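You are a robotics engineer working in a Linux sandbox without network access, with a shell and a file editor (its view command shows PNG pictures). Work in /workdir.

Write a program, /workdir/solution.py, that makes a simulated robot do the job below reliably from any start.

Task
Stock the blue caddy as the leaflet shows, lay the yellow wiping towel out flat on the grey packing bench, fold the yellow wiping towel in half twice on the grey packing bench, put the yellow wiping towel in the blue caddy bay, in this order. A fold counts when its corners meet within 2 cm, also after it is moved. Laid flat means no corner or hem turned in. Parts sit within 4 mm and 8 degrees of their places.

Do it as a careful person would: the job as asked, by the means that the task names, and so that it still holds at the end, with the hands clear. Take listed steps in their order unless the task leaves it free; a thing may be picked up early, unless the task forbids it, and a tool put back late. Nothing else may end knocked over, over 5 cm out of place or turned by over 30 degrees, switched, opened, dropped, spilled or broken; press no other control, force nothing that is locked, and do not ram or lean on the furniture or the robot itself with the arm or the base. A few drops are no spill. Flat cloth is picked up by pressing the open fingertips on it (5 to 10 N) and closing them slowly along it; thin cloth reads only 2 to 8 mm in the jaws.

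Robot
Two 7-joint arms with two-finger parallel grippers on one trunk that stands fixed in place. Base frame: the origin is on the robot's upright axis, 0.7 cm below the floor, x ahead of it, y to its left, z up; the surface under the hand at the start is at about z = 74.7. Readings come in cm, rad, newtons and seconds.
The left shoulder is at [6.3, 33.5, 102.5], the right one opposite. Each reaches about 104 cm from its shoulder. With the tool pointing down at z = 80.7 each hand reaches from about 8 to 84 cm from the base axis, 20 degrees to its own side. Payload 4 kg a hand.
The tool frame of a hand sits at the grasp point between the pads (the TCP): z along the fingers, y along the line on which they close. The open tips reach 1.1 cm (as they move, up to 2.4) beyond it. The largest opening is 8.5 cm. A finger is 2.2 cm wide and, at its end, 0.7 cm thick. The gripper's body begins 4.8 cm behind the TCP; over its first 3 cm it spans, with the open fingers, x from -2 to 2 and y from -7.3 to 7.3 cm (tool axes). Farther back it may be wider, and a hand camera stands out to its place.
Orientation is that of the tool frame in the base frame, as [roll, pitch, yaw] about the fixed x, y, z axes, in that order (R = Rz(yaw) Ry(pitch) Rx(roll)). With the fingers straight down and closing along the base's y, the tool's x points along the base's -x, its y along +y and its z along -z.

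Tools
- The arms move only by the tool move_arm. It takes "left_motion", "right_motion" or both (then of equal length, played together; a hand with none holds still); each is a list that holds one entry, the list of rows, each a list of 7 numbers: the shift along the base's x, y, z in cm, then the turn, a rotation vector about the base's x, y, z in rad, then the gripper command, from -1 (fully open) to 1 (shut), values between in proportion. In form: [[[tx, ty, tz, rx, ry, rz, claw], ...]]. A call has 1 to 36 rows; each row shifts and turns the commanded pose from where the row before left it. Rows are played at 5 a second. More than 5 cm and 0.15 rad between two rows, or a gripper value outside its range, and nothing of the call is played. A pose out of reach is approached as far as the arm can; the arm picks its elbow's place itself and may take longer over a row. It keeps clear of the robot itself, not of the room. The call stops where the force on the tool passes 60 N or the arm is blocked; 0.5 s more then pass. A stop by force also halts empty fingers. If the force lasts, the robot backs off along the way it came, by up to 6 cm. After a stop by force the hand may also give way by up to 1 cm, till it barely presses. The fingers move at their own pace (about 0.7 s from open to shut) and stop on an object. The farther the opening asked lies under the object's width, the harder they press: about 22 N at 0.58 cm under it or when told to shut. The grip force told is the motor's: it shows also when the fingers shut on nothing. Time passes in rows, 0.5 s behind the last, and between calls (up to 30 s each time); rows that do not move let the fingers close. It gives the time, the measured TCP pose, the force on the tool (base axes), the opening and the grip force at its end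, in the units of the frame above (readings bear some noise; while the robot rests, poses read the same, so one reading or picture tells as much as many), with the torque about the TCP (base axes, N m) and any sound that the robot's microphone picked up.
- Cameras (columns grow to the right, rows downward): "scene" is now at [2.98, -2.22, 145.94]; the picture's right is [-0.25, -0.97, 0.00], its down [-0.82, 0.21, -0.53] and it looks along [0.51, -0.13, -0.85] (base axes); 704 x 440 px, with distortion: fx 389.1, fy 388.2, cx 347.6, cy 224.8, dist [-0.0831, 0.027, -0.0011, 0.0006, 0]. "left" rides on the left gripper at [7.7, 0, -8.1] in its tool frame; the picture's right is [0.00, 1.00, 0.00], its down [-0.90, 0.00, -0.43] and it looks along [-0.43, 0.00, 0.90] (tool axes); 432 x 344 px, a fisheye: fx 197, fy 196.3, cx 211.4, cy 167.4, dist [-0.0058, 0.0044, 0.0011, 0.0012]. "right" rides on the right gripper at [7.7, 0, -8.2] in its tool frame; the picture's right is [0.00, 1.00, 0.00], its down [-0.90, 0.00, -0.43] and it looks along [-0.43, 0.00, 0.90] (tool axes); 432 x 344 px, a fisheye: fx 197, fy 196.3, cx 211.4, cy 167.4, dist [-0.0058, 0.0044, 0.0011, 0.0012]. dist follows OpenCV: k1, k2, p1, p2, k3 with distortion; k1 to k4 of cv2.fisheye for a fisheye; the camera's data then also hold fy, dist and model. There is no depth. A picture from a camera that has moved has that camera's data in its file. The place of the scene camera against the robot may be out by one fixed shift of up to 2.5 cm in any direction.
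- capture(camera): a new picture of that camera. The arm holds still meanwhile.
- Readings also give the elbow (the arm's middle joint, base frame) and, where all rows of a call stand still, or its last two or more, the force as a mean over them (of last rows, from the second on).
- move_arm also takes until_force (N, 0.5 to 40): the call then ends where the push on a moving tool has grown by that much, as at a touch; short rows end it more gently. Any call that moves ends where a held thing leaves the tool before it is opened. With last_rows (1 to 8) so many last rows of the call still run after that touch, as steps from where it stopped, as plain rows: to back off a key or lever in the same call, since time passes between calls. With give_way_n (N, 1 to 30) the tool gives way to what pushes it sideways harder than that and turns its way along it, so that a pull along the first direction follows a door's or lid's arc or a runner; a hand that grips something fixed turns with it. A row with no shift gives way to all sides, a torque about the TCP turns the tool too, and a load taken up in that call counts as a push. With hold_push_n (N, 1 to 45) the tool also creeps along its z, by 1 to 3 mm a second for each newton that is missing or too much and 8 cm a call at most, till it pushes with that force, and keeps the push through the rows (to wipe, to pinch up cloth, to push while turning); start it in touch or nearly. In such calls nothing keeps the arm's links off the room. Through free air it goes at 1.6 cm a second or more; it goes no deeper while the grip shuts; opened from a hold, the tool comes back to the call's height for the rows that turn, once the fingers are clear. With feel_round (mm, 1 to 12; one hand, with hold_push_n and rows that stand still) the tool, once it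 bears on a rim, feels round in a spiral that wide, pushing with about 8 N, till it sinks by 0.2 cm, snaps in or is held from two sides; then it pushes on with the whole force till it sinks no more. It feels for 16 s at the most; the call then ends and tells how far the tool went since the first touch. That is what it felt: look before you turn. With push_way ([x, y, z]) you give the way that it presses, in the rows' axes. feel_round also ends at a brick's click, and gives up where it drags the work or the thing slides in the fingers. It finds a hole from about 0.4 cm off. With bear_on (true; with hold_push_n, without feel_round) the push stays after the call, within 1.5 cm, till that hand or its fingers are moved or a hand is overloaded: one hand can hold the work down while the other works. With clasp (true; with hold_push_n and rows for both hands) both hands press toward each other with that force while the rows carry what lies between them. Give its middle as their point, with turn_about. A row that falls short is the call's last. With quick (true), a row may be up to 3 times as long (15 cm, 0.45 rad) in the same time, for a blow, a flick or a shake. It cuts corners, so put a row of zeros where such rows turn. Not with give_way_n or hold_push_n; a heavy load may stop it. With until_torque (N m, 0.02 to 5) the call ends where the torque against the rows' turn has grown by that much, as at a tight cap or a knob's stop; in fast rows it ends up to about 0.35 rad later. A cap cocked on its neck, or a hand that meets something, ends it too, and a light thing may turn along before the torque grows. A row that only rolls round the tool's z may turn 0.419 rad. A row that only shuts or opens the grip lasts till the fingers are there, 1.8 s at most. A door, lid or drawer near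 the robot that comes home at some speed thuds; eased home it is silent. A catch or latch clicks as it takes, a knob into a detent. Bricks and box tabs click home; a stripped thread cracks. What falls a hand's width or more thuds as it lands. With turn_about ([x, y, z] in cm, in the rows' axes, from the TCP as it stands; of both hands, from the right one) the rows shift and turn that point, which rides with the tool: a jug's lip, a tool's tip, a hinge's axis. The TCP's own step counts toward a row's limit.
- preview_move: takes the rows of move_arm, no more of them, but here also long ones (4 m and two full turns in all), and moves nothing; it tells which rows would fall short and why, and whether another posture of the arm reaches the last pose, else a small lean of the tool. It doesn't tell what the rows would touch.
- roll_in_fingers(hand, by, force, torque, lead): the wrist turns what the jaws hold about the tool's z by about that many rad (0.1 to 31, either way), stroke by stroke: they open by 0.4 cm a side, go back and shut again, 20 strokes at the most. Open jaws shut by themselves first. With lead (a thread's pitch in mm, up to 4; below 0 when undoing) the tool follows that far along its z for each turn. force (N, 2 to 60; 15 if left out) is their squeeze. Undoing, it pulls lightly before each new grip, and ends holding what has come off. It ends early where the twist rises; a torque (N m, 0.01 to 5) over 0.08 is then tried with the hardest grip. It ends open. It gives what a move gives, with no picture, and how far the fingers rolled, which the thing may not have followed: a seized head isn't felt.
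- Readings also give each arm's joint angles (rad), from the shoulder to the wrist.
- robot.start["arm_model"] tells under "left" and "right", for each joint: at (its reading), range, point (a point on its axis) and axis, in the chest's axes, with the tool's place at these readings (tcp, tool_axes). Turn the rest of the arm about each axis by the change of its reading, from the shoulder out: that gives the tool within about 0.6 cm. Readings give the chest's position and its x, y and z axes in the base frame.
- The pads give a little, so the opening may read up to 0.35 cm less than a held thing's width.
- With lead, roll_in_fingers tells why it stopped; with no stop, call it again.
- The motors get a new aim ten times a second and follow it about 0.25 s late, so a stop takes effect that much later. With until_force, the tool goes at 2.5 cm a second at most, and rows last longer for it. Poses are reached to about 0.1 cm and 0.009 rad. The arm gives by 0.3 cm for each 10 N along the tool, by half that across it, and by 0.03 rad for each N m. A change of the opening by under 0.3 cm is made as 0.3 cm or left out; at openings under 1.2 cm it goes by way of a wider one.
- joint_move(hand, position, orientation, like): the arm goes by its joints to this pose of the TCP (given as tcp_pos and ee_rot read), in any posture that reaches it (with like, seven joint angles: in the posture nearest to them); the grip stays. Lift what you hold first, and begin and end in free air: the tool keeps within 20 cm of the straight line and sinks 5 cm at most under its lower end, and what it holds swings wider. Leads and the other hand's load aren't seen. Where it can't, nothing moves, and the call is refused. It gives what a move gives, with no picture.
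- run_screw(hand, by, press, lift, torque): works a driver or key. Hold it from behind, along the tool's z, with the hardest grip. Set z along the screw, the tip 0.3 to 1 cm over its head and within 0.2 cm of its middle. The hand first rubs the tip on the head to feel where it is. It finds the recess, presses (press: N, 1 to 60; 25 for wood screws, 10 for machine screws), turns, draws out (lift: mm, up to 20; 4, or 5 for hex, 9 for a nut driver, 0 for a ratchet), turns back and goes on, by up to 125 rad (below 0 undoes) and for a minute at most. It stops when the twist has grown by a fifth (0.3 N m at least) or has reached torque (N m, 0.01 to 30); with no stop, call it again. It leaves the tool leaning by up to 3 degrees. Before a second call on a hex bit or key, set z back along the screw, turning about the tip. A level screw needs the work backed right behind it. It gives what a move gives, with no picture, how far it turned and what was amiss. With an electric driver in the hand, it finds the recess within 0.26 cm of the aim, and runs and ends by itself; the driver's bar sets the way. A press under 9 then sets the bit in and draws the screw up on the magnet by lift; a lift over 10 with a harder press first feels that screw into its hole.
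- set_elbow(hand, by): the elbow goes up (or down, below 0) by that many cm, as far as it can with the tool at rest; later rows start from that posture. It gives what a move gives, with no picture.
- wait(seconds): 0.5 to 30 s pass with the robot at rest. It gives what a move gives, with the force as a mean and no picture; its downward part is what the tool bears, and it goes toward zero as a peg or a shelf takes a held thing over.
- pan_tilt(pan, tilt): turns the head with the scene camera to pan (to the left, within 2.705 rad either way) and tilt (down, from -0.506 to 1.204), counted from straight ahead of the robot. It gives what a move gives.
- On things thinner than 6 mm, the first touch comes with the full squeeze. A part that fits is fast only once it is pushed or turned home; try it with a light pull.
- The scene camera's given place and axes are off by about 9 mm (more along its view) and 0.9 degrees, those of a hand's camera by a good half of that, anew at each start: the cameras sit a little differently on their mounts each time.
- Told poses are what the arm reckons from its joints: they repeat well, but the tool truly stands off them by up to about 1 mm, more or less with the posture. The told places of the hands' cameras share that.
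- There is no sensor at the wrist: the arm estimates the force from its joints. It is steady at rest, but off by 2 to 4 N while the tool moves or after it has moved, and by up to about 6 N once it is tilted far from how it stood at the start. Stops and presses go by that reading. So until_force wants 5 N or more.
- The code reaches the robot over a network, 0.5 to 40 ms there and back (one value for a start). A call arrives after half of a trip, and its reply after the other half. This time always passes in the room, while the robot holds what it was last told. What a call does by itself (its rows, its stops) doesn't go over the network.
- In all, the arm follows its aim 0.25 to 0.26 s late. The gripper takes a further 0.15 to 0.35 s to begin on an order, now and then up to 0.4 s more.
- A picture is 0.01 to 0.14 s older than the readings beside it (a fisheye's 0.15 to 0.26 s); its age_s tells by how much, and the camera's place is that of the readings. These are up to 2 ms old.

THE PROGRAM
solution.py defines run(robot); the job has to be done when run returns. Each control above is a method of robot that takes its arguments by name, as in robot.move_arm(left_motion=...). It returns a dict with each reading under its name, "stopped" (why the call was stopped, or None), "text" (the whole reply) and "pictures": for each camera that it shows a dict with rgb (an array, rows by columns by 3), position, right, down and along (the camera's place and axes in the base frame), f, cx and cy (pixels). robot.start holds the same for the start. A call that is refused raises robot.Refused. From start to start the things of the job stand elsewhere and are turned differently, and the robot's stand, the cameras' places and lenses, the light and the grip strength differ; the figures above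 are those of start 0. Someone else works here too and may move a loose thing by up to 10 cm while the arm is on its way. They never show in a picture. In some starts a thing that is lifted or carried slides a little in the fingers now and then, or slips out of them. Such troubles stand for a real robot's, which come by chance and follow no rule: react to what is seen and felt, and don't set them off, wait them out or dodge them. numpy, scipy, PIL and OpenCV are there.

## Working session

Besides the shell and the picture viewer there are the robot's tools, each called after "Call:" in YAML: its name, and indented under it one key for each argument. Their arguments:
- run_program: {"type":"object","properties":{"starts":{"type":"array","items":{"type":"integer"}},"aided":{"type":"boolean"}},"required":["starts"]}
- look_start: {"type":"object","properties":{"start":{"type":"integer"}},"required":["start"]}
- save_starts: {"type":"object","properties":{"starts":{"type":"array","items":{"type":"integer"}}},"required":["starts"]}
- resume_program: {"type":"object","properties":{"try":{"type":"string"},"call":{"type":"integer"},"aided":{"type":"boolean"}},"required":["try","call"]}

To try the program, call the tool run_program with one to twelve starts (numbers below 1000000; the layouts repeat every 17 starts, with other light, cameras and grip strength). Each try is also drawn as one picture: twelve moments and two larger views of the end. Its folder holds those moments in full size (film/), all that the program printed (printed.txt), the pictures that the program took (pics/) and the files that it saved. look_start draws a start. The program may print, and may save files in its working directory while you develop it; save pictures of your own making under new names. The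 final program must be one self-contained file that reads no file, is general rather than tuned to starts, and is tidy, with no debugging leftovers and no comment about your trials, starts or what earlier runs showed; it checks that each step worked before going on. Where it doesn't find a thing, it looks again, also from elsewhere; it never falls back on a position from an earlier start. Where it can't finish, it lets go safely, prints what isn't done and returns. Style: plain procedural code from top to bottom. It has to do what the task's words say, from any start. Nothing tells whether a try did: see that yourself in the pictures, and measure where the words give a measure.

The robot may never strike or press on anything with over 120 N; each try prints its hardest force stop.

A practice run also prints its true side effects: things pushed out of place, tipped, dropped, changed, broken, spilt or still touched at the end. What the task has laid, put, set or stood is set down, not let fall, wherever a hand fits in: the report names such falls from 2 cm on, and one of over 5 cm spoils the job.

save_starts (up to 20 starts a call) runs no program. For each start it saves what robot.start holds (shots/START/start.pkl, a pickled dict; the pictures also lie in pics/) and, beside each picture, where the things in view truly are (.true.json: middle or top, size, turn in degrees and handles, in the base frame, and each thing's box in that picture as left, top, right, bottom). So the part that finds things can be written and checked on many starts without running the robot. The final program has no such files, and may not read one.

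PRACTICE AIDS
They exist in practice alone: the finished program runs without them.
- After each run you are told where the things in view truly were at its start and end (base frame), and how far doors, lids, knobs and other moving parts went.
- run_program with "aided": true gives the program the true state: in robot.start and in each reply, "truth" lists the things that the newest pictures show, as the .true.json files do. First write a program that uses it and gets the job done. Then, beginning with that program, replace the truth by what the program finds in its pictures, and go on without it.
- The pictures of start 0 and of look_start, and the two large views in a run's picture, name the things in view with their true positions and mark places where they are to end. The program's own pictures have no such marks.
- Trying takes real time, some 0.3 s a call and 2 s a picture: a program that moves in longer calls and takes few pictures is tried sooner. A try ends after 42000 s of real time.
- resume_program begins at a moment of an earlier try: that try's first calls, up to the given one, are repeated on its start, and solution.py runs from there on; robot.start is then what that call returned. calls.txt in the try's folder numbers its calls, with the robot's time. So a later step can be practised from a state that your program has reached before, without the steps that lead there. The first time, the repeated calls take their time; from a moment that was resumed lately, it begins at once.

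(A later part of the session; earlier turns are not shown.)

Call:
run_program:
  starts: [186,187,188,189,190,191,192,193,194,195,196,197]

```text
start 186: the program ran to its end; ended at 1628 s after 674 calls; force stops 0; side effects: none; picture: runs/074_start186/film.png
truly, at the start (base frame, cm): soda wash bottle middle [81.4, 35.7, 79.9], turned -110.0 degrees; top-up water bottle middle [61.7, 39.7, 81.4], turned -89.0 degrees; terminal grease tub middle [53.6, 47.2, 77.3], turned -89.0 degrees; bulb hydrometer middle [53.7, 39.6, 81.8], turned -89.0 degrees; spare fuse tube middle [31.7, 38.8, 77.5], turned 103.0 degrees; plus post adapter middle [45.7, 39.5, 77.0], turned -89.0 degrees; minus post adapter middle [35.4, 51.6, 76.5], turned 9.0 degrees; terminal brush middle [62.2, 46.8, 78.9], turned 139.0 degrees; yellow wiping towel middle [51.3, -4.2, 76.0], its own corners [[49.7, -8.0, 74.4], [41.2, -3.1, 74.4], [47.7, 4.4, 76.4], [60.5, -15.9, 74.4]], 30% lying open; grey packing bench top [70.4, -15.1, 74.1], turned -89.0 degrees; blue caddy bay top [45.0, 21.8, 74.6], turned -89.0 degrees; blue call-out caddy middle [50.5, 21.8, 75.9], turned -89.0 degrees; supplies stand middle [49.7, 43.3, 75.1], turned -89.0 degrees; blue work t-shirt middle [52.3, -36.6, 78.2], its own corners (two of the hem, then the upper outer ends) [[56.5, -23.0, 74.3], [54.2, -36.6, 74.3], [44.6, -28.1, 74.4], [60.1, -29.6, 74.2]], the middle of its top edge [51.7, -50.6, 75.0], 13% lying open
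truly, at the end (base frame, cm): soda wash bottle middle [63.7, 19.4, 80.4], turned -65.0 degrees; top-up water bottle middle [63.6, 29.6, 81.4], turned -89.0 degrees; terminal grease tub middle [63.8, 14.0, 77.3], turned -98.0 degrees; bulb hydrometer middle [63.6, 24.2, 81.8], turned -89.0 degrees; spare fuse tube middle [58.2, 14.1, 78.0], turned 103.0 degrees; plus post adapter middle [58.0, 29.6, 77.0], turned -90.0 degrees; minus post adapter middle [57.9, 24.4, 77.0], turned -36.0 degrees; terminal brush middle [58.1, 19.3, 78.9], turned 140.0 degrees; yellow wiping towel middle [45.0, 23.1, 75.8], its own corners [[53.7, 15.6, 75.6], [53.2, 16.0, 75.0], [53.0, 16.6, 76.7], [53.3, 15.3, 76.4]], 26% lying open; grey packing bench top [70.4, -15.1, 74.1], turned -89.0 degrees; blue caddy bay top [45.0, 21.8, 74.6], turned -89.0 degrees; blue work t-shirt middle [52.3, -36.6, 78.2], its own corners (two of the hem, then the upper outer ends) [[55.2, -22.8, 74.3], [54.2, -36.6, 74.3], [44.6, -28.1, 74.4], [60.1, -29.6, 74.2]], the middle of its top edge [51.7, -50.6, 75.0], 13% lying open; supplies stand middle [49.7, 43.3, 75.1], turned -89.0 degrees; blue call-out caddy middle [50.5, 21.8, 75.9], turned -89.0 degrees
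towel: it does not lie evenly folded in the bay; beginning anew
towel: the right hand did not get the towel; looking again
The caddy is stocked, and the towel lies folded in its bay.

start 187: the program ran to its end; ended at 956 s after 429 calls; force stops 0; side effects: none; picture: runs/074_start187/film.png
truly, at the start (base frame, cm): soda wash bottle middle [64.7, 42.7, 80.5], turned -95.0 degrees; top-up water bottle middle [63.9, 35.1, 81.5], turned -95.0 degrees; terminal grease tub middle [56.7, 43.4, 77.4], turned -95.0 degrees; bulb hydrometer middle [34.7, 41.7, 81.4], turned 45.0 degrees; spare fuse tube middle [71.1, 35.2, 77.6], turned 46.0 degrees; plus post adapter middle [72.3, 40.0, 76.6], turned 159.0 degrees; minus post adapter middle [34.4, 47.9, 76.6], turned 95.0 degrees; terminal brush middle [77.8, 42.0, 78.5], turned -149.0 degrees; yellow wiping towel middle [48.9, -7.4, 76.1], its own corners [[46.9, -11.0, 74.5], [39.0, -5.2, 74.5], [46.3, 1.5, 76.5], [56.8, -20.0, 74.5]], 30% lying open; grey packing bench top [66.8, -20.2, 74.2], turned -95.0 degrees; blue caddy bay top [45.4, 19.1, 74.7], turned -95.0 degrees; supplies stand middle [52.4, 40.0, 75.2], turned -95.0 degrees; blue call-out caddy middle [50.9, 18.6, 76.0], turned -95.0 degrees; blue work t-shirt middle [46.6, -39.7, 78.3], its own corners (two of the hem, then the upper outer ends) [[52.2, -26.7, 74.4], [48.4, -39.9, 74.4], [39.7, -30.5, 74.5], [55.0, -33.5, 74.3]], the middle of its top edge [44.4, -53.5, 75.1], 13% lying open
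truly, at the end (base frame, cm): soda wash bottle middle [63.7, 14.6, 80.5], turned -95.0 degrees; top-up water bottle middle [64.6, 24.8, 81.5], turned -95.0 degrees; terminal grease tub middle [63.2, 9.4, 77.4], turned -97.0 degrees; bulb hydrometer middle [64.2, 19.7, 81.9], turned 45.0 degrees; spare fuse tube middle [57.7, 10.1, 78.1], turned 47.0 degrees; plus post adapter middle [59.0, 25.5, 77.1], turned 114.0 degrees; minus post adapter middle [58.6, 20.4, 77.1], turned 35.0 degrees; terminal brush middle [58.0, 15.1, 79.0], turned -149.0 degrees; yellow wiping towel middle [44.5, 20.2, 76.0], its own corners [[50.6, 11.1, 75.0], [51.0, 10.5, 75.7], [49.9, 10.0, 76.1], [49.5, 10.9, 77.6]], 26% lying open; grey packing bench top [66.8, -20.2, 74.2], turned -95.0 degrees; blue caddy bay top [45.4, 19.1, 74.7], turned -95.0 degrees; blue work t-shirt middle [46.6, -39.7, 78.3], its own corners (two of the hem, then the upper outer ends) [[52.4, -26.9, 74.4], [48.4, -39.9, 74.4], [39.7, -30.5, 74.5], [55.0, -33.5, 74.3]], the middle of its top edge [44.4, -53.5, 75.1], 13% lying open; supplies stand middle [52.4, 40.0, 75.2], turned -95.0 degrees; blue call-out caddy middle [50.9, 18.6, 76.0], turned -95.0 degrees
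The caddy is stocked, and the towel lies folded in its bay.

start 188: the program ran to its end; ended at 1018 s after 472 calls; force stops 0; side effects: none; picture: runs/074_start188/film.png
truly, at the start (base frame, cm): soda wash bottle middle [75.7, 31.9, 79.9], turned -1.0 degrees; top-up water bottle middle [59.7, 31.7, 81.4], turned -95.0 degrees; terminal grease tub middle [68.9, 35.6, 76.8], turned -80.0 degrees; bulb hydrometer middle [51.7, 32.3, 81.8], turned -95.0 degrees; spare fuse tube middle [31.2, 40.6, 77.5], turned 42.0 degrees; plus post adapter middle [43.8, 33.0, 77.0], turned -95.0 degrees; minus post adapter middle [59.3, 39.2, 77.0], turned 116.0 degrees; terminal brush middle [28.6, 31.9, 78.4], turned 28.0 degrees; yellow wiping towel middle [45.1, -10.9, 76.0], its own corners [[43.1, -14.6, 74.4], [35.1, -8.9, 74.4], [42.4, -2.1, 76.4], [53.1, -23.5, 74.4]], 30% lying open; grey packing bench top [63.1, -23.7, 74.1], turned -95.0 degrees; blue caddy bay top [41.3, 15.4, 74.6], turned -95.0 degrees; blue call-out caddy middle [46.8, 15.0, 75.9], turned -95.0 degrees; supplies stand middle [48.1, 36.5, 75.1], turned -95.0 degrees; blue work t-shirt middle [43.0, -43.3, 78.2], its own corners (two of the hem, then the upper outer ends) [[48.5, -30.2, 74.3], [44.8, -43.5, 74.3], [36.1, -34.2, 74.4], [51.4, -37.1, 74.2]], the middle of its top edge [41.0, -57.2, 75.0], 13% lying open
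truly, at the end (base frame, cm): soda wash bottle middle [59.7, 11.2, 80.4], turned 14.0 degrees; top-up water bottle middle [60.6, 21.4, 81.4], turned -94.0 degrees; terminal grease tub middle [59.3, 6.1, 77.3], turned -76.0 degrees; bulb hydrometer middle [60.1, 16.2, 81.8], turned -95.0 degrees; spare fuse tube middle [53.8, 6.4, 78.0], turned 72.0 degrees; plus post adapter middle [55.0, 22.1, 77.0], turned -91.0 degrees; minus post adapter middle [54.4, 16.9, 77.0], turned 116.0 degrees; terminal brush middle [54.2, 11.7, 78.9], turned -46.0 degrees; yellow wiping towel middle [40.5, 16.2, 75.8], its own corners [[46.5, 7.2, 74.9], [47.1, 6.7, 75.5], [46.1, 6.2, 76.1], [45.3, 7.0, 76.8]], 27% lying open; grey packing bench top [63.1, -23.7, 74.1], turned -95.0 degrees; blue caddy bay top [41.4, 15.5, 74.6], turned -95.0 degrees; blue work t-shirt middle [43.0, -43.3, 78.2], its own corners (two of the hem, then the upper outer ends) [[48.3, -30.2, 74.3], [44.8, -43.5, 74.3], [36.1, -34.2, 74.3], [51.4, -37.1, 74.2]], the middle of its top edge [41.0, -57.2, 75.0], 13% lying open; supplies stand middle [48.1, 36.5, 75.1], turned -95.0 degrees; blue call-out caddy middle [46.8, 15.0, 75.9], turned -95.0 degrees
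plus adapter: the fingers lost their hold; looking again
The caddy is stocked, and the towel lies folded in its bay.

start 189: the program ran to its end; ended at 1018 s after 460 calls; force stops 0; side effects: none; picture: runs/074_start189/film.png
truly, at the start (base frame, cm): soda wash bottle middle [63.8, 44.8, 81.2], turned -100.0 degrees; top-up water bottle middle [83.6, 45.8, 81.7], turned -147.0 degrees; terminal grease tub middle [56.0, 52.6, 78.2], turned -88.0 degrees; bulb hydrometer middle [82.7, 53.9, 82.2], turned -138.0 degrees; spare fuse tube middle [34.0, 48.8, 78.3], turned 151.0 degrees; plus post adapter middle [48.2, 44.7, 77.9], turned -88.0 degrees; minus post adapter middle [33.1, 55.6, 77.4], turned 107.0 degrees; terminal brush middle [40.2, 44.5, 79.8], turned -88.0 degrees; yellow wiping towel middle [54.6, 1.2, 76.9], its own corners [[53.0, -2.7, 75.3], [44.5, 2.1, 75.3], [50.9, 9.7, 77.2], [64.0, -10.4, 75.3]], 30% lying open; grey packing bench top [73.9, -9.3, 75.0], turned -88.0 degrees; blue caddy bay top [47.8, 27.0, 75.5], turned -88.0 degrees; supplies stand middle [52.1, 48.6, 75.9], turned -88.0 degrees; blue call-out caddy middle [53.3, 27.2, 76.8], turned -88.0 degrees; blue work t-shirt middle [56.2, -31.2, 79.1], its own corners (two of the hem, then the upper outer ends) [[60.2, -17.5, 75.2], [58.0, -31.2, 75.1], [48.3, -22.9, 75.2], [63.8, -24.0, 75.1]], the middle of its top edge [55.8, -45.2, 75.9], 13% lying open
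truly, at the end (base frame, cm): soda wash bottle middle [66.4, 24.9, 81.2], turned -86.0 degrees; top-up water bottle middle [66.2, 35.1, 82.2], turned 168.0 degrees; terminal grease tub middle [66.6, 19.5, 78.2], turned -96.0 degrees; bulb hydrometer middle [66.4, 29.7, 82.7], turned -138.0 degrees; spare fuse tube middle [61.0, 19.6, 78.8], turned 151.0 degrees; plus post adapter middle [60.7, 35.0, 77.9], turned -88.0 degrees; minus post adapter middle [60.8, 30.0, 77.9], turned 62.0 degrees; terminal brush middle [60.9, 24.7, 79.8], turned -89.0 degrees; yellow wiping towel middle [46.6, 27.8, 76.7], its own corners [[53.6, 19.4, 75.8], [54.0, 19.0, 76.3], [53.6, 18.9, 77.0], [53.4, 19.7, 77.6]], 26% lying open; grey packing bench top [73.9, -9.3, 75.0], turned -88.0 degrees; blue caddy bay top [47.8, 27.0, 75.5], turned -88.0 degrees; supplies stand middle [52.1, 48.6, 75.9], turned -88.0 degrees; blue call-out caddy middle [53.3, 27.2, 76.8], turned -88.0 degrees; blue work t-shirt middle [56.2, -31.2, 79.1], its own corners (two of the hem, then the upper outer ends) [[60.0, -17.5, 75.2], [58.0, -31.2, 75.1], [48.3, -22.9, 75.2], [63.8, -24.0, 75.1]], the middle of its top edge [55.8, -45.2, 75.9], 13% lying open
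The caddy is stocked, and the towel lies folded in its bay.

start 190: the program ran to its end; ended at 618 s after 290 calls; force stops 0; side effects: kit plus on the floor; picture: runs/074_start190/film.png
truly, at the start (base frame, cm): soda wash bottle middle [68.0, 30.7, 80.2], turned -103.0 degrees; top-up water bottle middle [66.4, 23.3, 81.2], turned -103.0 degrees; terminal grease tub middle [60.2, 32.5, 77.1], turned -103.0 degrees; bulb hydrometer middle [84.1, 19.1, 81.1], turned -19.0 degrees; spare fuse tube middle [52.4, 34.3, 77.8], turned -103.0 degrees; plus post adapter middle [38.4, 35.1, 76.3], turned 122.0 degrees; minus post adapter middle [66.2, 36.5, 76.3], turned -153.0 degrees; terminal brush middle [43.0, 28.6, 78.7], turned -103.0 degrees; yellow wiping towel middle [46.0, -16.9, 75.8], its own corners [[43.5, -20.2, 74.2], [36.4, -13.5, 74.2], [44.5, -7.8, 76.1], [52.2, -30.4, 74.2]], 30% lying open; grey packing bench top [62.1, -31.9, 73.9], turned -103.0 degrees; blue caddy bay top [45.9, 9.8, 74.4], turned -103.0 degrees; blue work t-shirt middle [39.5, -48.7, 78.0], its own corners (two of the hem, then the upper outer ends) [[46.7, -36.4, 74.1], [41.2, -49.1, 74.0], [33.9, -38.6, 74.2], [48.7, -43.6, 74.0]], the middle of its top edge [35.6, -62.1, 74.8], 13% lying open; blue call-out caddy middle [51.3, 8.6, 75.7], turned -103.0 degrees; supplies stand middle [55.5, 29.7, 74.9], turned -103.0 degrees
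truly, at the end (base frame, cm): soda wash bottle middle [63.5, 3.1, 80.2], turned -103.0 degrees; top-up water bottle middle [65.9, 13.1, 81.2], turned -103.0 degrees; terminal grease tub middle [62.4, -2.1, 77.1], turned -87.0 degrees; bulb hydrometer middle [64.6, 7.7, 81.6], turned -19.0 degrees; spare fuse tube middle [52.4, 34.3, 77.8], turned -103.0 degrees; minus post adapter middle [59.2, 9.3, 76.8], turned 159.0 degrees; terminal brush middle [43.0, 28.6, 78.7], turned -103.0 degrees; yellow wiping towel middle [46.0, -16.9, 75.8], its own corners [[43.5, -20.2, 74.2], [36.4, -13.5, 74.2], [44.5, -7.8, 76.1], [52.2, -30.4, 74.2]], 30% lying open; grey packing bench top [62.1, -31.9, 73.9], turned -103.0 degrees; blue caddy bay top [45.9, 9.8, 74.4], turned -103.0 degrees; supplies stand middle [55.5, 29.7, 74.9], turned -103.0 degrees; blue work t-shirt middle [39.5, -48.7, 78.0], its own corners (two of the hem, then the upper outer ends) [[46.7, -36.4, 74.1], [41.2, -49.1, 74.0], [33.9, -38.6, 74.2], [48.7, -43.6, 74.0]], the middle of its top edge [35.6, -62.1, 74.8], 13% lying open; blue call-out caddy middle [51.3, 8.6, 75.7], turned -103.0 degrees
plus adapter: the fingers lost their hold; looking again
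plus adapter: the plus adapter is not to be seen; looking again
plus adapter: the plus adapter is not to be seen; looking again
plus adapter: the plus adapter is not to be seen; looking again
Stopped, as the plus adapter is not to be seen.  Not done: stocking the plus adapter, stocking the fuse tube, stocking the brush, folding and stowing the towel.

start 191: the program ran to its end; ended at 923 s after 415 calls; force stops 0; side effects: none; picture: runs/074_start191/film.png
truly, at the start (base frame, cm): soda wash bottle middle [62.4, 48.5, 81.0], turned -87.0 degrees; top-up water bottle middle [62.8, 40.9, 82.0], turned -87.0 degrees; terminal grease tub middle [54.4, 48.0, 78.0], turned -87.0 degrees; bulb hydrometer middle [54.8, 40.4, 82.5], turned -87.0 degrees; spare fuse tube middle [46.4, 47.6, 78.6], turned -87.0 degrees; plus post adapter middle [73.7, 35.5, 77.2], turned 34.0 degrees; minus post adapter middle [31.5, 40.0, 77.2], turned 2.0 degrees; terminal brush middle [38.8, 39.5, 79.6], turned -87.0 degrees; yellow wiping towel middle [54.7, -3.1, 76.7], its own corners [[53.2, -7.1, 75.1], [44.5, -2.6, 75.1], [50.6, 5.2, 77.0], [64.5, -14.3, 75.1]], 30% lying open; grey packing bench top [74.4, -12.9, 74.8], turned -86.0 degrees; blue caddy bay top [46.8, 22.4, 75.3], turned -86.0 degrees; supplies stand middle [50.6, 44.0, 75.7], turned -87.0 degrees; blue call-out caddy middle [52.3, 22.8, 76.6], turned -86.0 degrees
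truly, at the end (base frame, cm): soda wash bottle middle [65.7, 21.0, 81.0], turned -86.0 degrees; top-up water bottle middle [64.8, 31.2, 82.0], turned -87.0 degrees; terminal grease tub middle [65.9, 15.7, 78.0], turned -94.0 degrees; bulb hydrometer middle [65.2, 25.8, 82.5], turned -86.0 degrees; spare fuse tube middle [60.5, 15.3, 78.6], turned -87.0 degrees; plus post adapter middle [59.3, 30.8, 77.7], turned 34.0 degrees; minus post adapter middle [59.6, 26.0, 77.7], turned -118.0 degrees; terminal brush middle [60.0, 20.5, 79.6], turned -87.0 degrees; yellow wiping towel middle [45.8, 22.9, 76.5], its own corners [[53.1, 14.7, 75.6], [53.5, 14.4, 76.1], [53.2, 14.3, 76.7], [52.8, 14.8, 77.3]], 26% lying open; grey packing bench top [74.4, -12.9, 74.8], turned -86.0 degrees; blue caddy bay top [46.8, 22.3, 75.3], turned -86.0 degrees; supplies stand middle [50.6, 44.0, 75.7], turned -87.0 degrees; blue work t-shirt middle [57.6, -35.5, 78.9], its own corners (two of the hem, then the upper outer ends) [[60.7, -21.7, 74.9], [59.5, -35.4, 74.9], [49.4, -27.5, 75.0], [65.0, -28.0, 74.9]], the middle of its top edge [57.8, -49.4, 75.7], 13% lying open; blue call-out caddy middle [52.3, 22.7, 76.6], turned -86.0 degrees
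The caddy is stocked, and the towel lies folded in its bay.

start 192: the program ran to its end; ended at 2490 s after 1016 calls; force stops 0; side effects: none; picture: runs/074_start192/film.png
truly, at the start (base frame, cm): soda wash bottle middle [75.1, 48.1, 80.2], turned -31.0 degrees; top-up water bottle middle [63.2, 50.7, 81.7], turned -77.0 degrees; terminal grease tub middle [53.7, 56.3, 77.6], turned -77.0 degrees; bulb hydrometer middle [70.4, 63.5, 81.6], turned 100.0 degrees; spare fuse tube middle [34.7, 43.6, 77.8], turned -173.0 degrees; plus post adapter middle [47.6, 47.1, 77.3], turned -77.0 degrees; minus post adapter middle [38.1, 52.7, 77.3], turned -77.0 degrees; terminal brush middle [32.7, 51.7, 78.7], turned -46.0 degrees; yellow wiping towel middle [62.3, 5.6, 76.3], its own corners [[61.5, 1.5, 74.7], [52.2, 4.5, 74.7], [57.0, 13.2, 76.7], [73.8, -3.9, 74.7]], 30% lying open; grey packing bench top [83.3, -1.0, 74.4], turned -77.0 degrees; blue caddy bay top [50.6, 29.6, 74.9], turned -77.0 degrees; supplies stand middle [50.6, 51.7, 75.4], turned -77.0 degrees; blue call-out caddy middle [55.9, 30.8, 76.2], turned -77.0 degrees
truly, at the end (base frame, cm): soda wash bottle middle [69.3, 31.2, 80.7], turned -16.0 degrees; top-up water bottle middle [67.1, 41.2, 81.7], turned -77.0 degrees; terminal grease tub middle [70.5, 26.0, 77.6], turned -88.0 degrees; bulb hydrometer middle [68.3, 36.0, 82.1], turned 101.0 degrees; spare fuse tube middle [65.2, 24.9, 78.3], turned -173.0 degrees; plus post adapter middle [61.6, 40.0, 77.3], turned -77.0 degrees; minus post adapter middle [62.9, 35.1, 77.3], turned -109.0 degrees; terminal brush middle [63.9, 30.0, 79.2], turned -45.0 degrees; yellow wiping towel middle [49.6, 31.1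, 76.1], its own corners [[59.2, 24.7, 75.2], [59.0, 23.7, 76.3], [58.7, 25.5, 76.8], [57.4, 24.3, 75.2]], 26% lying open; grey packing bench top [83.3, -1.0, 74.4], turned -77.0 degrees; blue caddy bay top [50.6, 29.6, 74.9], turned -77.0 degrees; supplies stand middle [50.6, 51.7, 75.4], turned -77.0 degrees; blue call-out caddy middle [55.9, 30.8, 76.2], turned -77.0 degrees; blue work t-shirt middle [70.1, -25.8, 78.5], its own corners (two of the hem, then the upper outer ends) [[71.9, -11.2, 74.6], [72.0, -25.5, 74.5], [60.8, -19.2, 74.6], [76.3, -17.3, 74.5]], the middle of its top edge [72.5, -39.6, 75.3], 13% lying open
minus adapter: the fingers lost their hold; looking again
towel: its second fold is not even; beginning anew
towel: the right hand did not get the towel; looking again
towel: the right hand did not get the towel; looking again
towel: the fingers lost their hold; looking again
The caddy is stocked, and the towel lies folded in its bay.

start 193: the program ran to its end; ended at 902 s after 418 calls; force stops 0; side effects: none; picture: runs/074_start193/film.png
truly, at the start (base frame, cm): soda wash bottle middle [54.9, 60.2, 80.1], turned -82.0 degrees; top-up water bottle middle [56.0, 52.7, 81.1], turned -82.0 degrees; terminal grease tub middle [73.5, 63.9, 76.6], turned -81.0 degrees; bulb hydrometer middle [47.4, 60.3, 81.6], turned -15.0 degrees; spare fuse tube middle [69.9, 46.6, 77.2], turned -4.0 degrees; plus post adapter middle [40.1, 50.4, 76.8], turned -82.0 degrees; minus post adapter middle [25.4, 52.8, 76.3], turned 109.0 degrees; terminal brush middle [26.8, 45.8, 78.2], turned 154.0 degrees; yellow wiping towel middle [51.2, 7.9, 75.8], its own corners [[50.0, 3.8, 74.2], [41.0, 7.7, 74.2], [46.6, 15.9,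 76.1], [61.8, -2.6, 74.2]], 30% lying open; grey packing bench top [71.6, -0.5, 73.9], turned -82.0 degrees; blue caddy bay top [41.6, 32.8, 74.4], turned -82.0 degrees; supplies stand middle [43.5, 54.7, 74.8], turned -82.0 degrees; blue work t-shirt middle [56.3, -24.2, 78.0], its own corners (two of the hem, then the upper outer ends) [[58.8, -10.2, 74.1], [58.1, -24.0, 74.0], [47.6, -16.8, 74.2], [63.1, -16.2, 74.0]], the middle of its top edge [57.4, -38.1, 74.8], 13% lying open; blue call-out caddy middle [47.0, 33.5, 75.7], turned -82.0 degrees
truly, at the end (base frame, cm): soda wash bottle middle [60.6, 32.8, 80.1], turned -82.0 degrees; top-up water bottle middle [59.1, 42.9, 81.1], turned -81.0 degrees; terminal grease tub middle [61.2, 27.5, 77.1], turned -82.0 degrees; bulb hydrometer middle [59.8, 37.6, 81.6], turned -15.0 degrees; spare fuse tube middle [55.7, 26.7, 77.7], turned -3.0 degrees; plus post adapter middle [53.4, 42.1, 76.8], turned -82.0 degrees; minus post adapter middle [54.3, 37.2, 76.8], turned 34.0 degrees; terminal brush middle [55.0, 32.0, 78.7], turned 154.0 degrees; yellow wiping towel middle [41.3, 34.3, 75.6], its own corners [[49.4, 27.0, 74.7], [49.9, 26.6, 75.3], [49.4, 26.0, 75.9], [48.9, 27.3, 76.5]], 26% lying open; grey packing bench top [71.6, -0.5, 73.9], turned -82.0 degrees; blue caddy bay top [41.6, 32.8, 74.4], turned -82.0 degrees; supplies stand middle [43.5, 54.7, 74.8], turned -82.0 degrees; blue call-out caddy middle [47.0, 33.5, 75.7], turned -82.0 degrees; blue work t-shirt middle [56.3, -24.2, 78.0], its own corners (two of the hem, then the upper outer ends) [[58.5, -10.2, 74.1], [58.1, -24.0, 74.0], [47.5, -16.8, 74.1], [63.1, -16.2, 74.0]], the middle of its top edge [57.4, -38.1, 74.8], 13% lying open
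The caddy is stocked, and the towel lies folded in its bay.

start 194: the program ran to its end; ended at 884 s after 403 calls; force stops 0; side effects: none; picture: runs/074_start194/film.png
truly, at the start (base frame, cm): soda wash bottle middle [60.0, 38.9, 80.7], turned -93.0 degrees; top-up water bottle middle [59.6, 31.3, 81.7], turned -93.0 degrees; terminal grease tub middle [76.1, 28.0, 77.1], turned -142.0 degrees; bulb hydrometer middle [52.5, 40.3, 82.1], turned -109.0 degrees; spare fuse tube middle [30.1, 39.0, 77.8], turned 70.0 degrees; plus post adapter middle [48.0, 44.7, 76.8], turned 176.0 degrees; minus post adapter middle [37.6, 44.8, 76.8], turned 48.0 degrees; terminal brush middle [35.6, 32.7, 79.2], turned -93.0 degrees; yellow wiping towel middle [46.1, -11.7, 76.3], its own corners [[44.2, -15.4, 74.7], [36.1, -9.9, 74.7], [43.2, -2.9, 76.7], [54.5, -24.0, 74.7]], 30% lying open; grey packing bench top [64.5, -23.9, 74.4], turned -93.0 degrees; blue caddy bay top [41.7, 14.6, 74.9], turned -93.0 degrees; blue call-out caddy middle [47.1, 14.3, 76.2], turned -93.0 degrees; supplies stand middle [47.8, 35.8, 75.4], turned -93.0 degrees; blue work t-shirt middle [44.9, -44.1, 78.5], its own corners (two of the hem, then the upper outer ends) [[50.0, -30.8, 74.6], [46.7, -44.3, 74.6], [37.8, -35.1, 74.7], [53.1, -37.6, 74.5]], the middle of its top edge [43.3, -58.0, 75.3], 13% lying open
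truly, at the end (base frame, cm): soda wash bottle middle [60.1, 10.9, 80.7], turned -93.0 degrees; top-up water bottle middle [60.8, 21.2, 81.7], turned -93.0 degrees; terminal grease tub middle [60.0, 5.5, 77.6], turned -144.0 degrees; bulb hydrometer middle [60.4, 15.8, 82.1], turned -109.0 degrees; spare fuse tube middle [54.2, 5.9, 78.3], turned 69.0 degrees; plus post adapter middle [55.0, 21.4, 77.3], turned 116.0 degrees; minus post adapter middle [54.9, 16.5, 77.3], turned -13.0 degrees; terminal brush middle [54.5, 11.2, 79.2], turned -93.0 degrees; yellow wiping towel middle [41.3, 15.2, 76.1], its own corners [[48.0, 6.6, 75.2], [48.5, 6.1, 75.8], [48.0, 5.7, 76.4], [47.9, 7.1, 77.1]], 26% lying open; grey packing bench top [64.5, -23.9, 74.4], turned -93.0 degrees; blue caddy bay top [41.7, 14.6, 74.9], turned -93.0 degrees; blue work t-shirt middle [44.9, -44.1, 78.5], its own corners (two of the hem, then the upper outer ends) [[49.8, -30.9, 74.6], [46.7, -44.3, 74.6], [37.8, -35.1, 74.7], [53.1, -37.6, 74.5]], the middle of its top edge [43.3, -58.0, 75.3], 13% lying open; supplies stand middle [47.8, 35.8, 75.4], turned -93.0 degrees; blue call-out caddy middle [47.1, 14.3, 76.2], turned -93.0 degrees
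The caddy is stocked, and the towel lies folded in its bay.

start 195: the program ran to its end; ended at 1158 s after 529 calls; force stops 0; side effects: none; picture: runs/074_start195/film.png
truly, at the start (base frame, cm): soda wash bottle middle [63.9, 48.8, 80.7], turned -86.0 degrees; top-up water bottle middle [64.4, 41.2, 81.7], turned -86.0 degrees; terminal grease tub middle [80.9, 45.9, 77.2], turned 164.0 degrees; bulb hydrometer middle [55.9, 46.9, 82.2], turned -62.0 degrees; spare fuse tube middle [55.7, 53.1, 77.8], turned -132.0 degrees; plus post adapter middle [35.9, 35.6, 76.9], turned -1.0 degrees; minus post adapter middle [72.6, 45.9, 76.9], turned -85.0 degrees; terminal brush middle [34.4, 47.5, 78.8], turned 51.0 degrees; yellow wiping towel middle [56.2, -3.1, 76.4], its own corners [[54.8, -7.0, 74.7], [46.0, -2.5, 74.7], [52.2, 5.2, 76.7], [66.0, -14.4, 74.7]], 30% lying open; grey packing bench top [75.9, -13.0, 74.5], turned -86.0 degrees; blue caddy bay top [48.6, 22.4, 75.0], turned -86.0 degrees; supplies stand middle [52.2, 44.2, 75.4], turned -86.0 degrees; blue call-out caddy middle [54.0, 22.8, 76.3], turned -86.0 degrees; blue work t-shirt middle [58.9, -35.5, 78.6], its own corners (two of the hem, then the upper outer ends) [[62.4, -21.7, 74.6], [60.7, -35.4, 74.6], [50.7, -27.4, 74.7], [66.3, -28.1, 74.6]], the middle of its top edge [58.9, -49.5, 75.4], 13% lying open
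truly, at the end (base frame, cm): soda wash bottle middle [67.4, 21.0, 80.7], turned -86.0 degrees; top-up water bottle middle [66.7, 31.1, 81.7], turned -86.0 degrees; terminal grease tub middle [67.7, 15.6, 77.7], turned 150.0 degrees; bulb hydrometer middle [67.0, 25.8, 82.2], turned -62.0 degrees; spare fuse tube middle [62.1, 15.2, 78.3], turned 168.0 degrees; plus post adapter middle [61.2, 30.9, 77.4], turned -61.0 degrees; minus post adapter middle [61.5, 25.7, 77.4], turned -86.0 degrees; terminal brush middle [61.8, 20.5, 79.3], turned 37.0 degrees; yellow wiping towel middle [47.5, 23.5, 76.1], its own corners [[54.5, 14.9, 75.3], [54.9, 14.6, 75.8], [54.2, 14.0, 76.5], [54.3, 15.0, 77.1]], 26% lying open; grey packing bench top [75.9, -13.0, 74.5], turned -86.0 degrees; blue caddy bay top [48.6, 22.4, 75.0], turned -86.0 degrees; supplies stand middle [52.4, 44.2, 75.4], turned -86.0 degrees; blue call-out caddy middle [54.0, 22.8, 76.3], turned -86.0 degrees; blue work t-shirt middle [58.9, -35.5, 78.6], its own corners (two of the hem, then the upper outer ends) [[62.2, -21.8, 74.6], [60.7, -35.4, 74.6], [50.7, -27.4, 74.7], [66.3, -28.1, 74.6]], the middle of its top edge [58.9, -49.5, 75.4], 13% lying open
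grease tub: the fingers lost their hold; looking again
The caddy is stocked, and the towel lies folded in its bay.

start 196: the program ran to its end; ended at 1097 s after 502 calls; force stops 0; side effects: none; picture: runs/074_start196/film.png
truly, at the start (base frame, cm): soda wash bottle middle [87.8, 36.8, 79.4], turned -174.0 degrees; top-up water bottle middle [66.4, 44.0, 80.9], turned -90.0 degrees; terminal grease tub middle [58.4, 51.5, 76.8], turned -90.0 degrees; bulb hydrometer middle [83.3, 42.9, 80.8], turned 78.0 degrees; spare fuse tube middle [36.9, 56.0, 77.0], turned 176.0 degrees; plus post adapter middle [50.4, 43.8, 76.5], turned -90.0 degrees; minus post adapter middle [56.9, 56.6, 76.0], turned -132.0 degrees; terminal brush middle [36.0, 43.7, 77.9], turned 118.0 degrees; yellow wiping towel middle [55.8, 0.2, 75.5], its own corners [[54.1, -3.6, 73.9], [45.7, 1.3, 73.9], [52.3, 8.7, 75.9], [64.9, -11.6, 73.9]], 30% lying open; grey packing bench top [74.9, -10.8, 73.6], turned -90.0 degrees; blue caddy bay top [49.6, 26.1, 74.1], turned -90.0 degrees; supplies stand middle [54.4, 47.7, 74.6], turned -90.0 degrees; blue call-out caddy middle [55.1, 26.2, 75.4], turned -90.0 degrees; blue work t-shirt middle [56.7, -32.3, 77.7], its own corners (two of the hem, then the upper outer ends) [[61.0, -18.7, 73.8], [58.5, -32.3, 73.7], [49.0, -23.8, 73.9], [64.5, -25.3, 73.7]], the middle of its top edge [55.9, -46.2, 74.5], 13% lying open
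truly, at the end (base frame, cm): soda wash bottle middle [68.3, 23.7, 79.9], turned -149.0 degrees; top-up water bottle middle [68.2, 33.7, 80.9], turned -89.0 degrees; terminal grease tub middle [68.4, 18.3, 76.8], turned -94.0 degrees; bulb hydrometer middle [68.3, 28.4, 81.3], turned 78.0 degrees; spare fuse tube middle [62.9, 18.4, 77.5], turned 131.0 degrees; plus post adapter middle [62.6, 33.8, 76.5], turned -89.0 degrees; minus post adapter middle [62.6, 28.9, 76.5], turned -177.0 degrees; terminal brush middle [62.7, 23.5, 78.4], turned 123.0 degrees; yellow wiping towel middle [48.6, 27.2, 75.3], its own corners [[55.6, 18.5, 74.4], [55.8, 18.3, 75.1], [55.3, 17.9, 75.4], [54.8, 18.3, 76.1]], 26% lying open; grey packing bench top [74.9, -10.8, 73.6], turned -90.0 degrees; blue caddy bay top [49.6, 26.1, 74.1], turned -89.0 degrees; supplies stand middle [54.4, 47.7, 74.6], turned -90.0 degrees; blue call-out caddy middle [55.1, 26.1, 75.4], turned -89.0 degrees; blue work t-shirt middle [56.7, -32.3, 77.7], its own corners (two of the hem, then the upper outer ends) [[60.7, -18.7, 73.8], [58.5, -32.3, 73.7], [48.9, -23.7, 73.8], [64.5, -25.3, 73.7]], the middle of its top edge [55.9, -46.2, 74.5], 13% lying open
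brush: the fingers lost their hold; looking again
The caddy is stocked, and the towel lies folded in its bay.

start 197: the program ran to its end; ended at 2540 s after 951 calls; force stops 0; side effects: none; picture: runs/074_start197/film.png
truly, at the start (base frame, cm): soda wash bottle middle [44.5, 72.1, 81.1], turned 62.0 degrees; top-up water bottle middle [55.6, 86.9, 81.6], turned 60.0 degrees; terminal grease tub middle [33.6, 74.6, 78.0], turned -59.0 degrees; bulb hydrometer middle [37.5, 68.1, 82.5], turned -59.0 degrees; spare fuse tube middle [26.7, 70.4, 78.7], turned -59.0 degrees; plus post adapter middle [58.2, 72.2, 77.2], turned 17.0 degrees; minus post adapter middle [18.0, 70.3, 77.2], turned 21.0 degrees; terminal brush middle [18.3, 56.6, 79.1], turned -132.0 degrees; yellow wiping towel middle [57.7, 29.2, 76.7], its own corners [[58.3, 25.1, 75.1], [48.5, 25.0, 75.1], [50.3, 34.7, 77.1], [71.6, 23.8, 75.1]], 30% lying open; grey packing bench top [79.8, 29.6, 74.8], turned -59.0 degrees; blue caddy bay top [39.1, 48.3, 75.3], turned -59.0 degrees; blue call-out caddy middle [43.8, 51.1, 76.6], turned -59.0 degrees; supplies stand middle [32.1, 69.2, 75.8], turned -59.0 degrees; blue work t-shirt middle [75.2, 1.8, 78.9], its own corners (two of the hem, then the upper outer ends) [[71.9, 15.7, 75.0], [76.8, 2.7, 75.0], [64.2, 5.2, 75.1], [78.3, 11.8, 74.9]], the middle of its top edge [81.7, -10.5, 75.7], 13% lying open
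truly, at the end (base frame, cm): soda wash bottle middle [56.3, 55.7, 81.1], turned 47.0 degrees; top-up water bottle middle [51.2, 64.5, 82.1], turned -15.0 degrees; terminal grease tub middle [59.3, 51.3, 78.0], turned -59.0 degrees; bulb hydrometer middle [53.8, 59.9, 82.5], turned -58.0 degrees; spare fuse tube middle [54.4, 48.3, 78.7], turned -59.0 degrees; plus post adapter middle [46.2, 61.6, 77.7], turned 32.0 degrees; minus post adapter middle [48.8, 57.2, 77.7], turned -40.0 degrees; terminal brush middle [51.7, 52.8, 79.6], turned 179.0 degrees; yellow wiping towel middle [38.2, 49.4, 76.6], its own corners [[49.2, 46.7, 76.3], [48.5, 46.4, 75.7], [48.4, 47.5, 77.4], [49.2, 46.0, 76.8]], 25% lying open; grey packing bench top [79.8, 29.6, 74.8], turned -59.0 degrees; blue caddy bay top [39.1, 48.3, 75.3], turned -59.0 degrees; supplies stand middle [32.1, 69.2, 75.8], turned -59.0 degrees; blue call-out caddy middle [43.8, 51.1, 76.6], turned -59.0 degrees
towel: the towel cannot be reached there; looking again
towel: its second fold is not even; beginning anew
towel: its first fold is not even; beginning anew
The caddy is stocked, and the towel lies folded in its bay.
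```

```bash
cd /workdir; cp solution.py dev/solution_074.py; cat src/p*.py | cmp - solution.py && echo same; ls -d runs/07[4-9]* | tr '\n' ' '; echo; cat dev/gap.py; python3 dev/gap.py <<'E'
186 [[53.7, 15.6, 75.6], [53.2, 16.0, 75.0], [53.0, 16.6, 76.7], [53.3, 15.3, 76.4]]
187 [[50.6, 11.1, 75.0], [51.0, 10.5, 75.7], [49.9, 10.0, 76.1], [49.5, 10.9, 77.6]]
188 [[46.5, 7.2, 74.9], [47.1, 6.7, 75.5], [46.1, 6.2, 76.1], [45.3, 7.0, 76.8]]
189 [[53.6, 19.4, 75.8], [54.0, 19.0, 76.3], [53.6, 18.9, 77.0], [53.4, 19.7, 77.6]]
191 [[53.1, 14.7, 75.6], [53.5, 14.4, 76.1], [53.2, 14.3, 76.7], [52.8, 14.8, 77.3]]
192 [[59.2, 24.7, 75.2], [59.0, 23.7, 76.3], [58.7, 25.5, 76.8], [57.4, 24.3, 75.2]]
193 [[49.4, 27.0, 74.7], [49.9, 26.6, 75.3], [49.4, 26.0, 75.9], [48.9, 27.3, 76.5]]
194 [[48.0, 6.6, 75.2], [48.5, 6.1, 75.8], [48.0, 5.7, 76.4], [47.9, 7.1, 77.1]]
195 [[54.5, 14.9, 75.3], [54.9, 14.6, 75.8], [54.2, 14.0, 76.5], [54.3, 15.0, 77.1]]
196 [[55.6, 18.5, 74.4], [55.8, 18.3, 75.1], [55.3, 17.9, 75.4], [54.8, 18.3, 76.1]]
197 [[49.2, 46.7, 76.3], [48.5, 46.4, 75.7], [48.4, 47.5, 77.4], [49.2, 46.0, 76.8]]
E
ls runs/074_start190 runs/074_start190/film; ls runs/074_start190/pics | grep png | tr '\n' ' '; sed -n 150,200p runs/074_start190/calls.txt | tr '\n' ';'
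```

```text
same
runs/074_start186 runs/074_start187 runs/074_start188 runs/074_start189 runs/074_start190 runs/074_start191 runs/074_start192 runs/074_start193 runs/074_start194 runs/074_start195 runs/074_start196 runs/074_start197 
import numpy as np,sys,json
for l in sys.stdin:
    n,c=l.split(' ',1); c=np.array(json.loads(c)); c=c[np.argsort(c[:,2])]; d=c[:,None]-c
    print(n,'xy %.1f'%np.linalg.norm(d[...,:2],axis=-1).max(),'3d %.1f'%np.linalg.norm(d,axis=-1).max(),'from mean 3d %.1f'%np.linalg.norm(c-c.mean(0),axis=-1).max())
186 xy 1.3 3d 1.8 from mean 3d 1.1
187 xy 1.6 3d 2.8 from mean 3d 1.7
188 xy 1.8 3d 2.3 from mean 3d 1.4
189 xy 0.9 3d 1.8 from mean 3d 1.1
191 xy 0.8 3d 1.7 from mean 3d 1.0
192 xy 1.8 3d 2.4 from mean 3d 1.4
193 xy 1.4 3d 1.9 from mean 3d 1.2
194 xy 1.4 3d 2.0 from mean 3d 1.2
195 xy 1.0 3d 1.8 from mean 3d 1.0
196 xy 1.0 3d 1.9 from mean 3d 1.0
197 xy 1.7 3d 2.0 from mean 3d 1.3
runs/074_start190:
calls.txt
film
film.png
pics
printed.txt
solution.py

runs/074_start190/film:
00_0s.png
01_23s.png
02_53s.png
03_103s.png
04_144s.png
05_172s.png
06_223s.png
07_253s.png
08_327s.png
09_413s.png
10_585s.png
11_618s.png
000_left.png 000_right.png 000_scene.png 001_scene.png 008_left.png 010_left.png 012_left.png 015_left.png 017_left.png 020_left.png 022_left.png 026_left.png 027_scene.png 030_scene.png 032_left.png 034_left.png 037_left.png 039_left.png 042_left.png 044_left.png 046_left.png 049_left.png 051_left.png 053_left.png 056_left.png 058_left.png 067_left.png 068_scene.png 076_left.png 077_scene.png 080_left.png 082_left.png 092_left.png 093_scene.png 103_left.png 104_scene.png 107_left.png 109_left.png 120_left.png 121_scene.png 131_left.png 132_scene.png 134_left.png 137_left.png 146_left.png 147_scene.png 157_left.png 158_scene.png 160_left.png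 162_left.png 170_left.png 171_scene.png 177_left.png 178_scene.png 192_left.png 193_scene.png 201_left.png 202_scene.png 206_left.png 208_left.png 224_left.png 226_left.png 228_left.png 230_left.png 232_left.png 234_left.png 236_left.png 238_left.png 240_left.png 243_left.png 246_left.png 248_left.png 250_left.png 252_left.png 258_left.png 260_left.png 262_left.png 264_left.png 266_left.png 268_left.png 270_left.png 272_left.png 275_left.png 277_left.png 280_left.png 282_left.png 284_left.png 286_left.png 292_left.png 294_left.png 296_left.png 298_left.png 300_left.png 302_left.png 304_left.png 306_left.png 308_left.png 310_left.png 313_left.png 315_left.png 317_left.png 319_left.png 150 279.7 s move_arm;151 283.0 s move_arm;152 283.7 s move_arm;153 283.7 s capture;154 283.7 s capture;155 284.8 s move_arm;156 285.7 s move_arm;157 286.6 s move_arm;158 288.6 s move_arm;159 289.3 s move_arm;160 290.2 s move_arm;161 291.1 s move_arm;162 292.0 s move_arm;163 294.0 s move_arm;164 294.7 s move_arm;165 295.6 s move_arm;166 297.5 s move_arm;167 298.2 s move_arm;168 298.2 s capture;169 298.2 s capture;170 299.3 s move_arm;171 300.2 s move_arm;172 304.3 s move_arm;173 305.6 s move_arm;174 307.3 s move_arm;175 308.9 s move_arm;176 310.6 s move_arm;177 310.6 s capture;178 310.6 s capture;179 318.2 s joint_move;180 327.2 s joint_move;181 327.2 s capture;182 333.7 s move_arm;183 333.7 s capture;184 335.4 s move_arm;185 337.7 s move_arm;186 338.6 s move_arm;187 340.3 s move_arm;188 341.8 s move_arm;189 343.2 s move_arm;190 344.7 s move_arm;191 346.0 s move_arm;192 347.7 s move_arm;193 349.2 s move_arm;194 351.1 s move_arm;195 359.9 s joint_move;196 364.2 s joint_move;197 364.2 s capture;198 366.6 s move_arm;199 366.6 s capture;200 369.1 s move_arm;
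```

View /workdir/runs/074_start190/film.png

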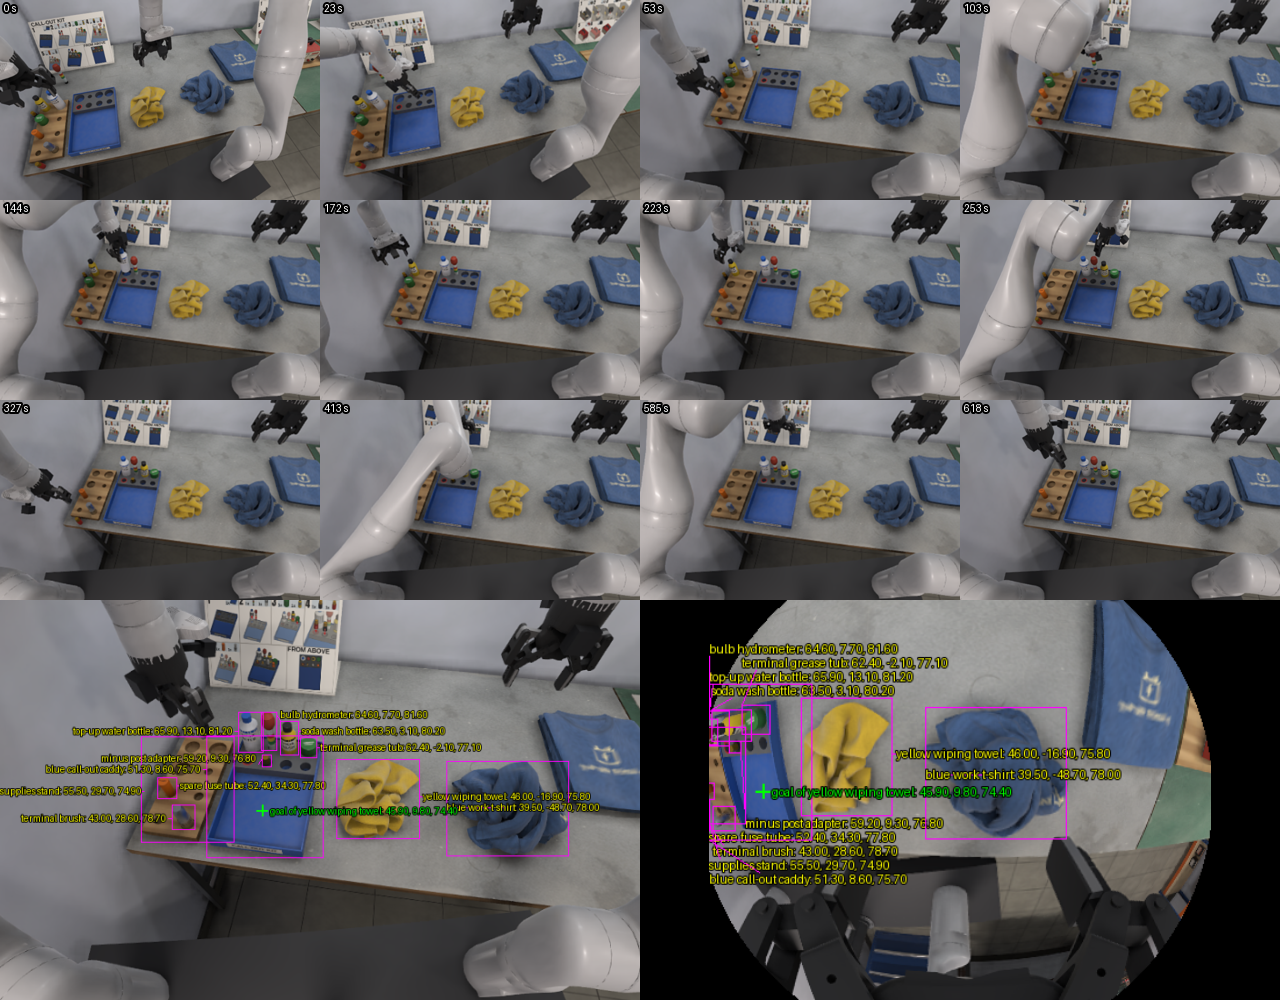

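```bash
cd /workdir && cmp solution.py dev/solution_074.py && echo same && wc -l solution.py && ls && ls dev | tail -60
```

```text
same
2445 solution.py
build.py
dev
mk.sh
pics
runs
shots
solution.py
src
start0
t.py
t2.py
tab.py
v
e4.py
e40.py
e41.py
e42.py
e43.py
e44.py
e45.py
e46.py
e47.py
e48.py
e5.py
e6.py
e7.py
e8.py
e9.py
ed.py
fit_caddy_geometry.py
fm.py
gap.py
harness.py
hv.py
kin0.py
laundry.npy
lg.sh
lib0.py
lying.pkl
moments.txt
mont.py
off.py
ov.py
p7_old.py
p8_old.py
p8c_midfold.py
prep.py
pv.py
pv2.py
queue.txt
raw.py
rv.py
sh2.sh
show.sh
solution_066.py
solution_074.py
src_057
src_058
src_059
src_061
src_063
src_066
src_068
src_072
src_073
sum.py
tl.sh
tops.py
tp.py
traces.py
tt.py
tv.py
wv.py
```

```bash
cd /workdir && ls -d */ && ls -dt */*074* */074* 2>/dev/null | head -30
```

```text
dev/
pics/
runs/
shots/
src/
start0/
v/
dev/solution_074.py
runs/074_start197
runs/074_start197
runs/074_start192
runs/074_start192
runs/074_start186
runs/074_start186
runs/074_start195
runs/074_start195
runs/074_start196
runs/074_start196
runs/074_start189
runs/074_start189
runs/074_start188
runs/074_start188
runs/074_start187
runs/074_start187
runs/074_start191
runs/074_start191
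runs/074_start193
runs/074_start193
runs/074_start194
runs/074_start194
runs/074_start190
runs/074_start190
```

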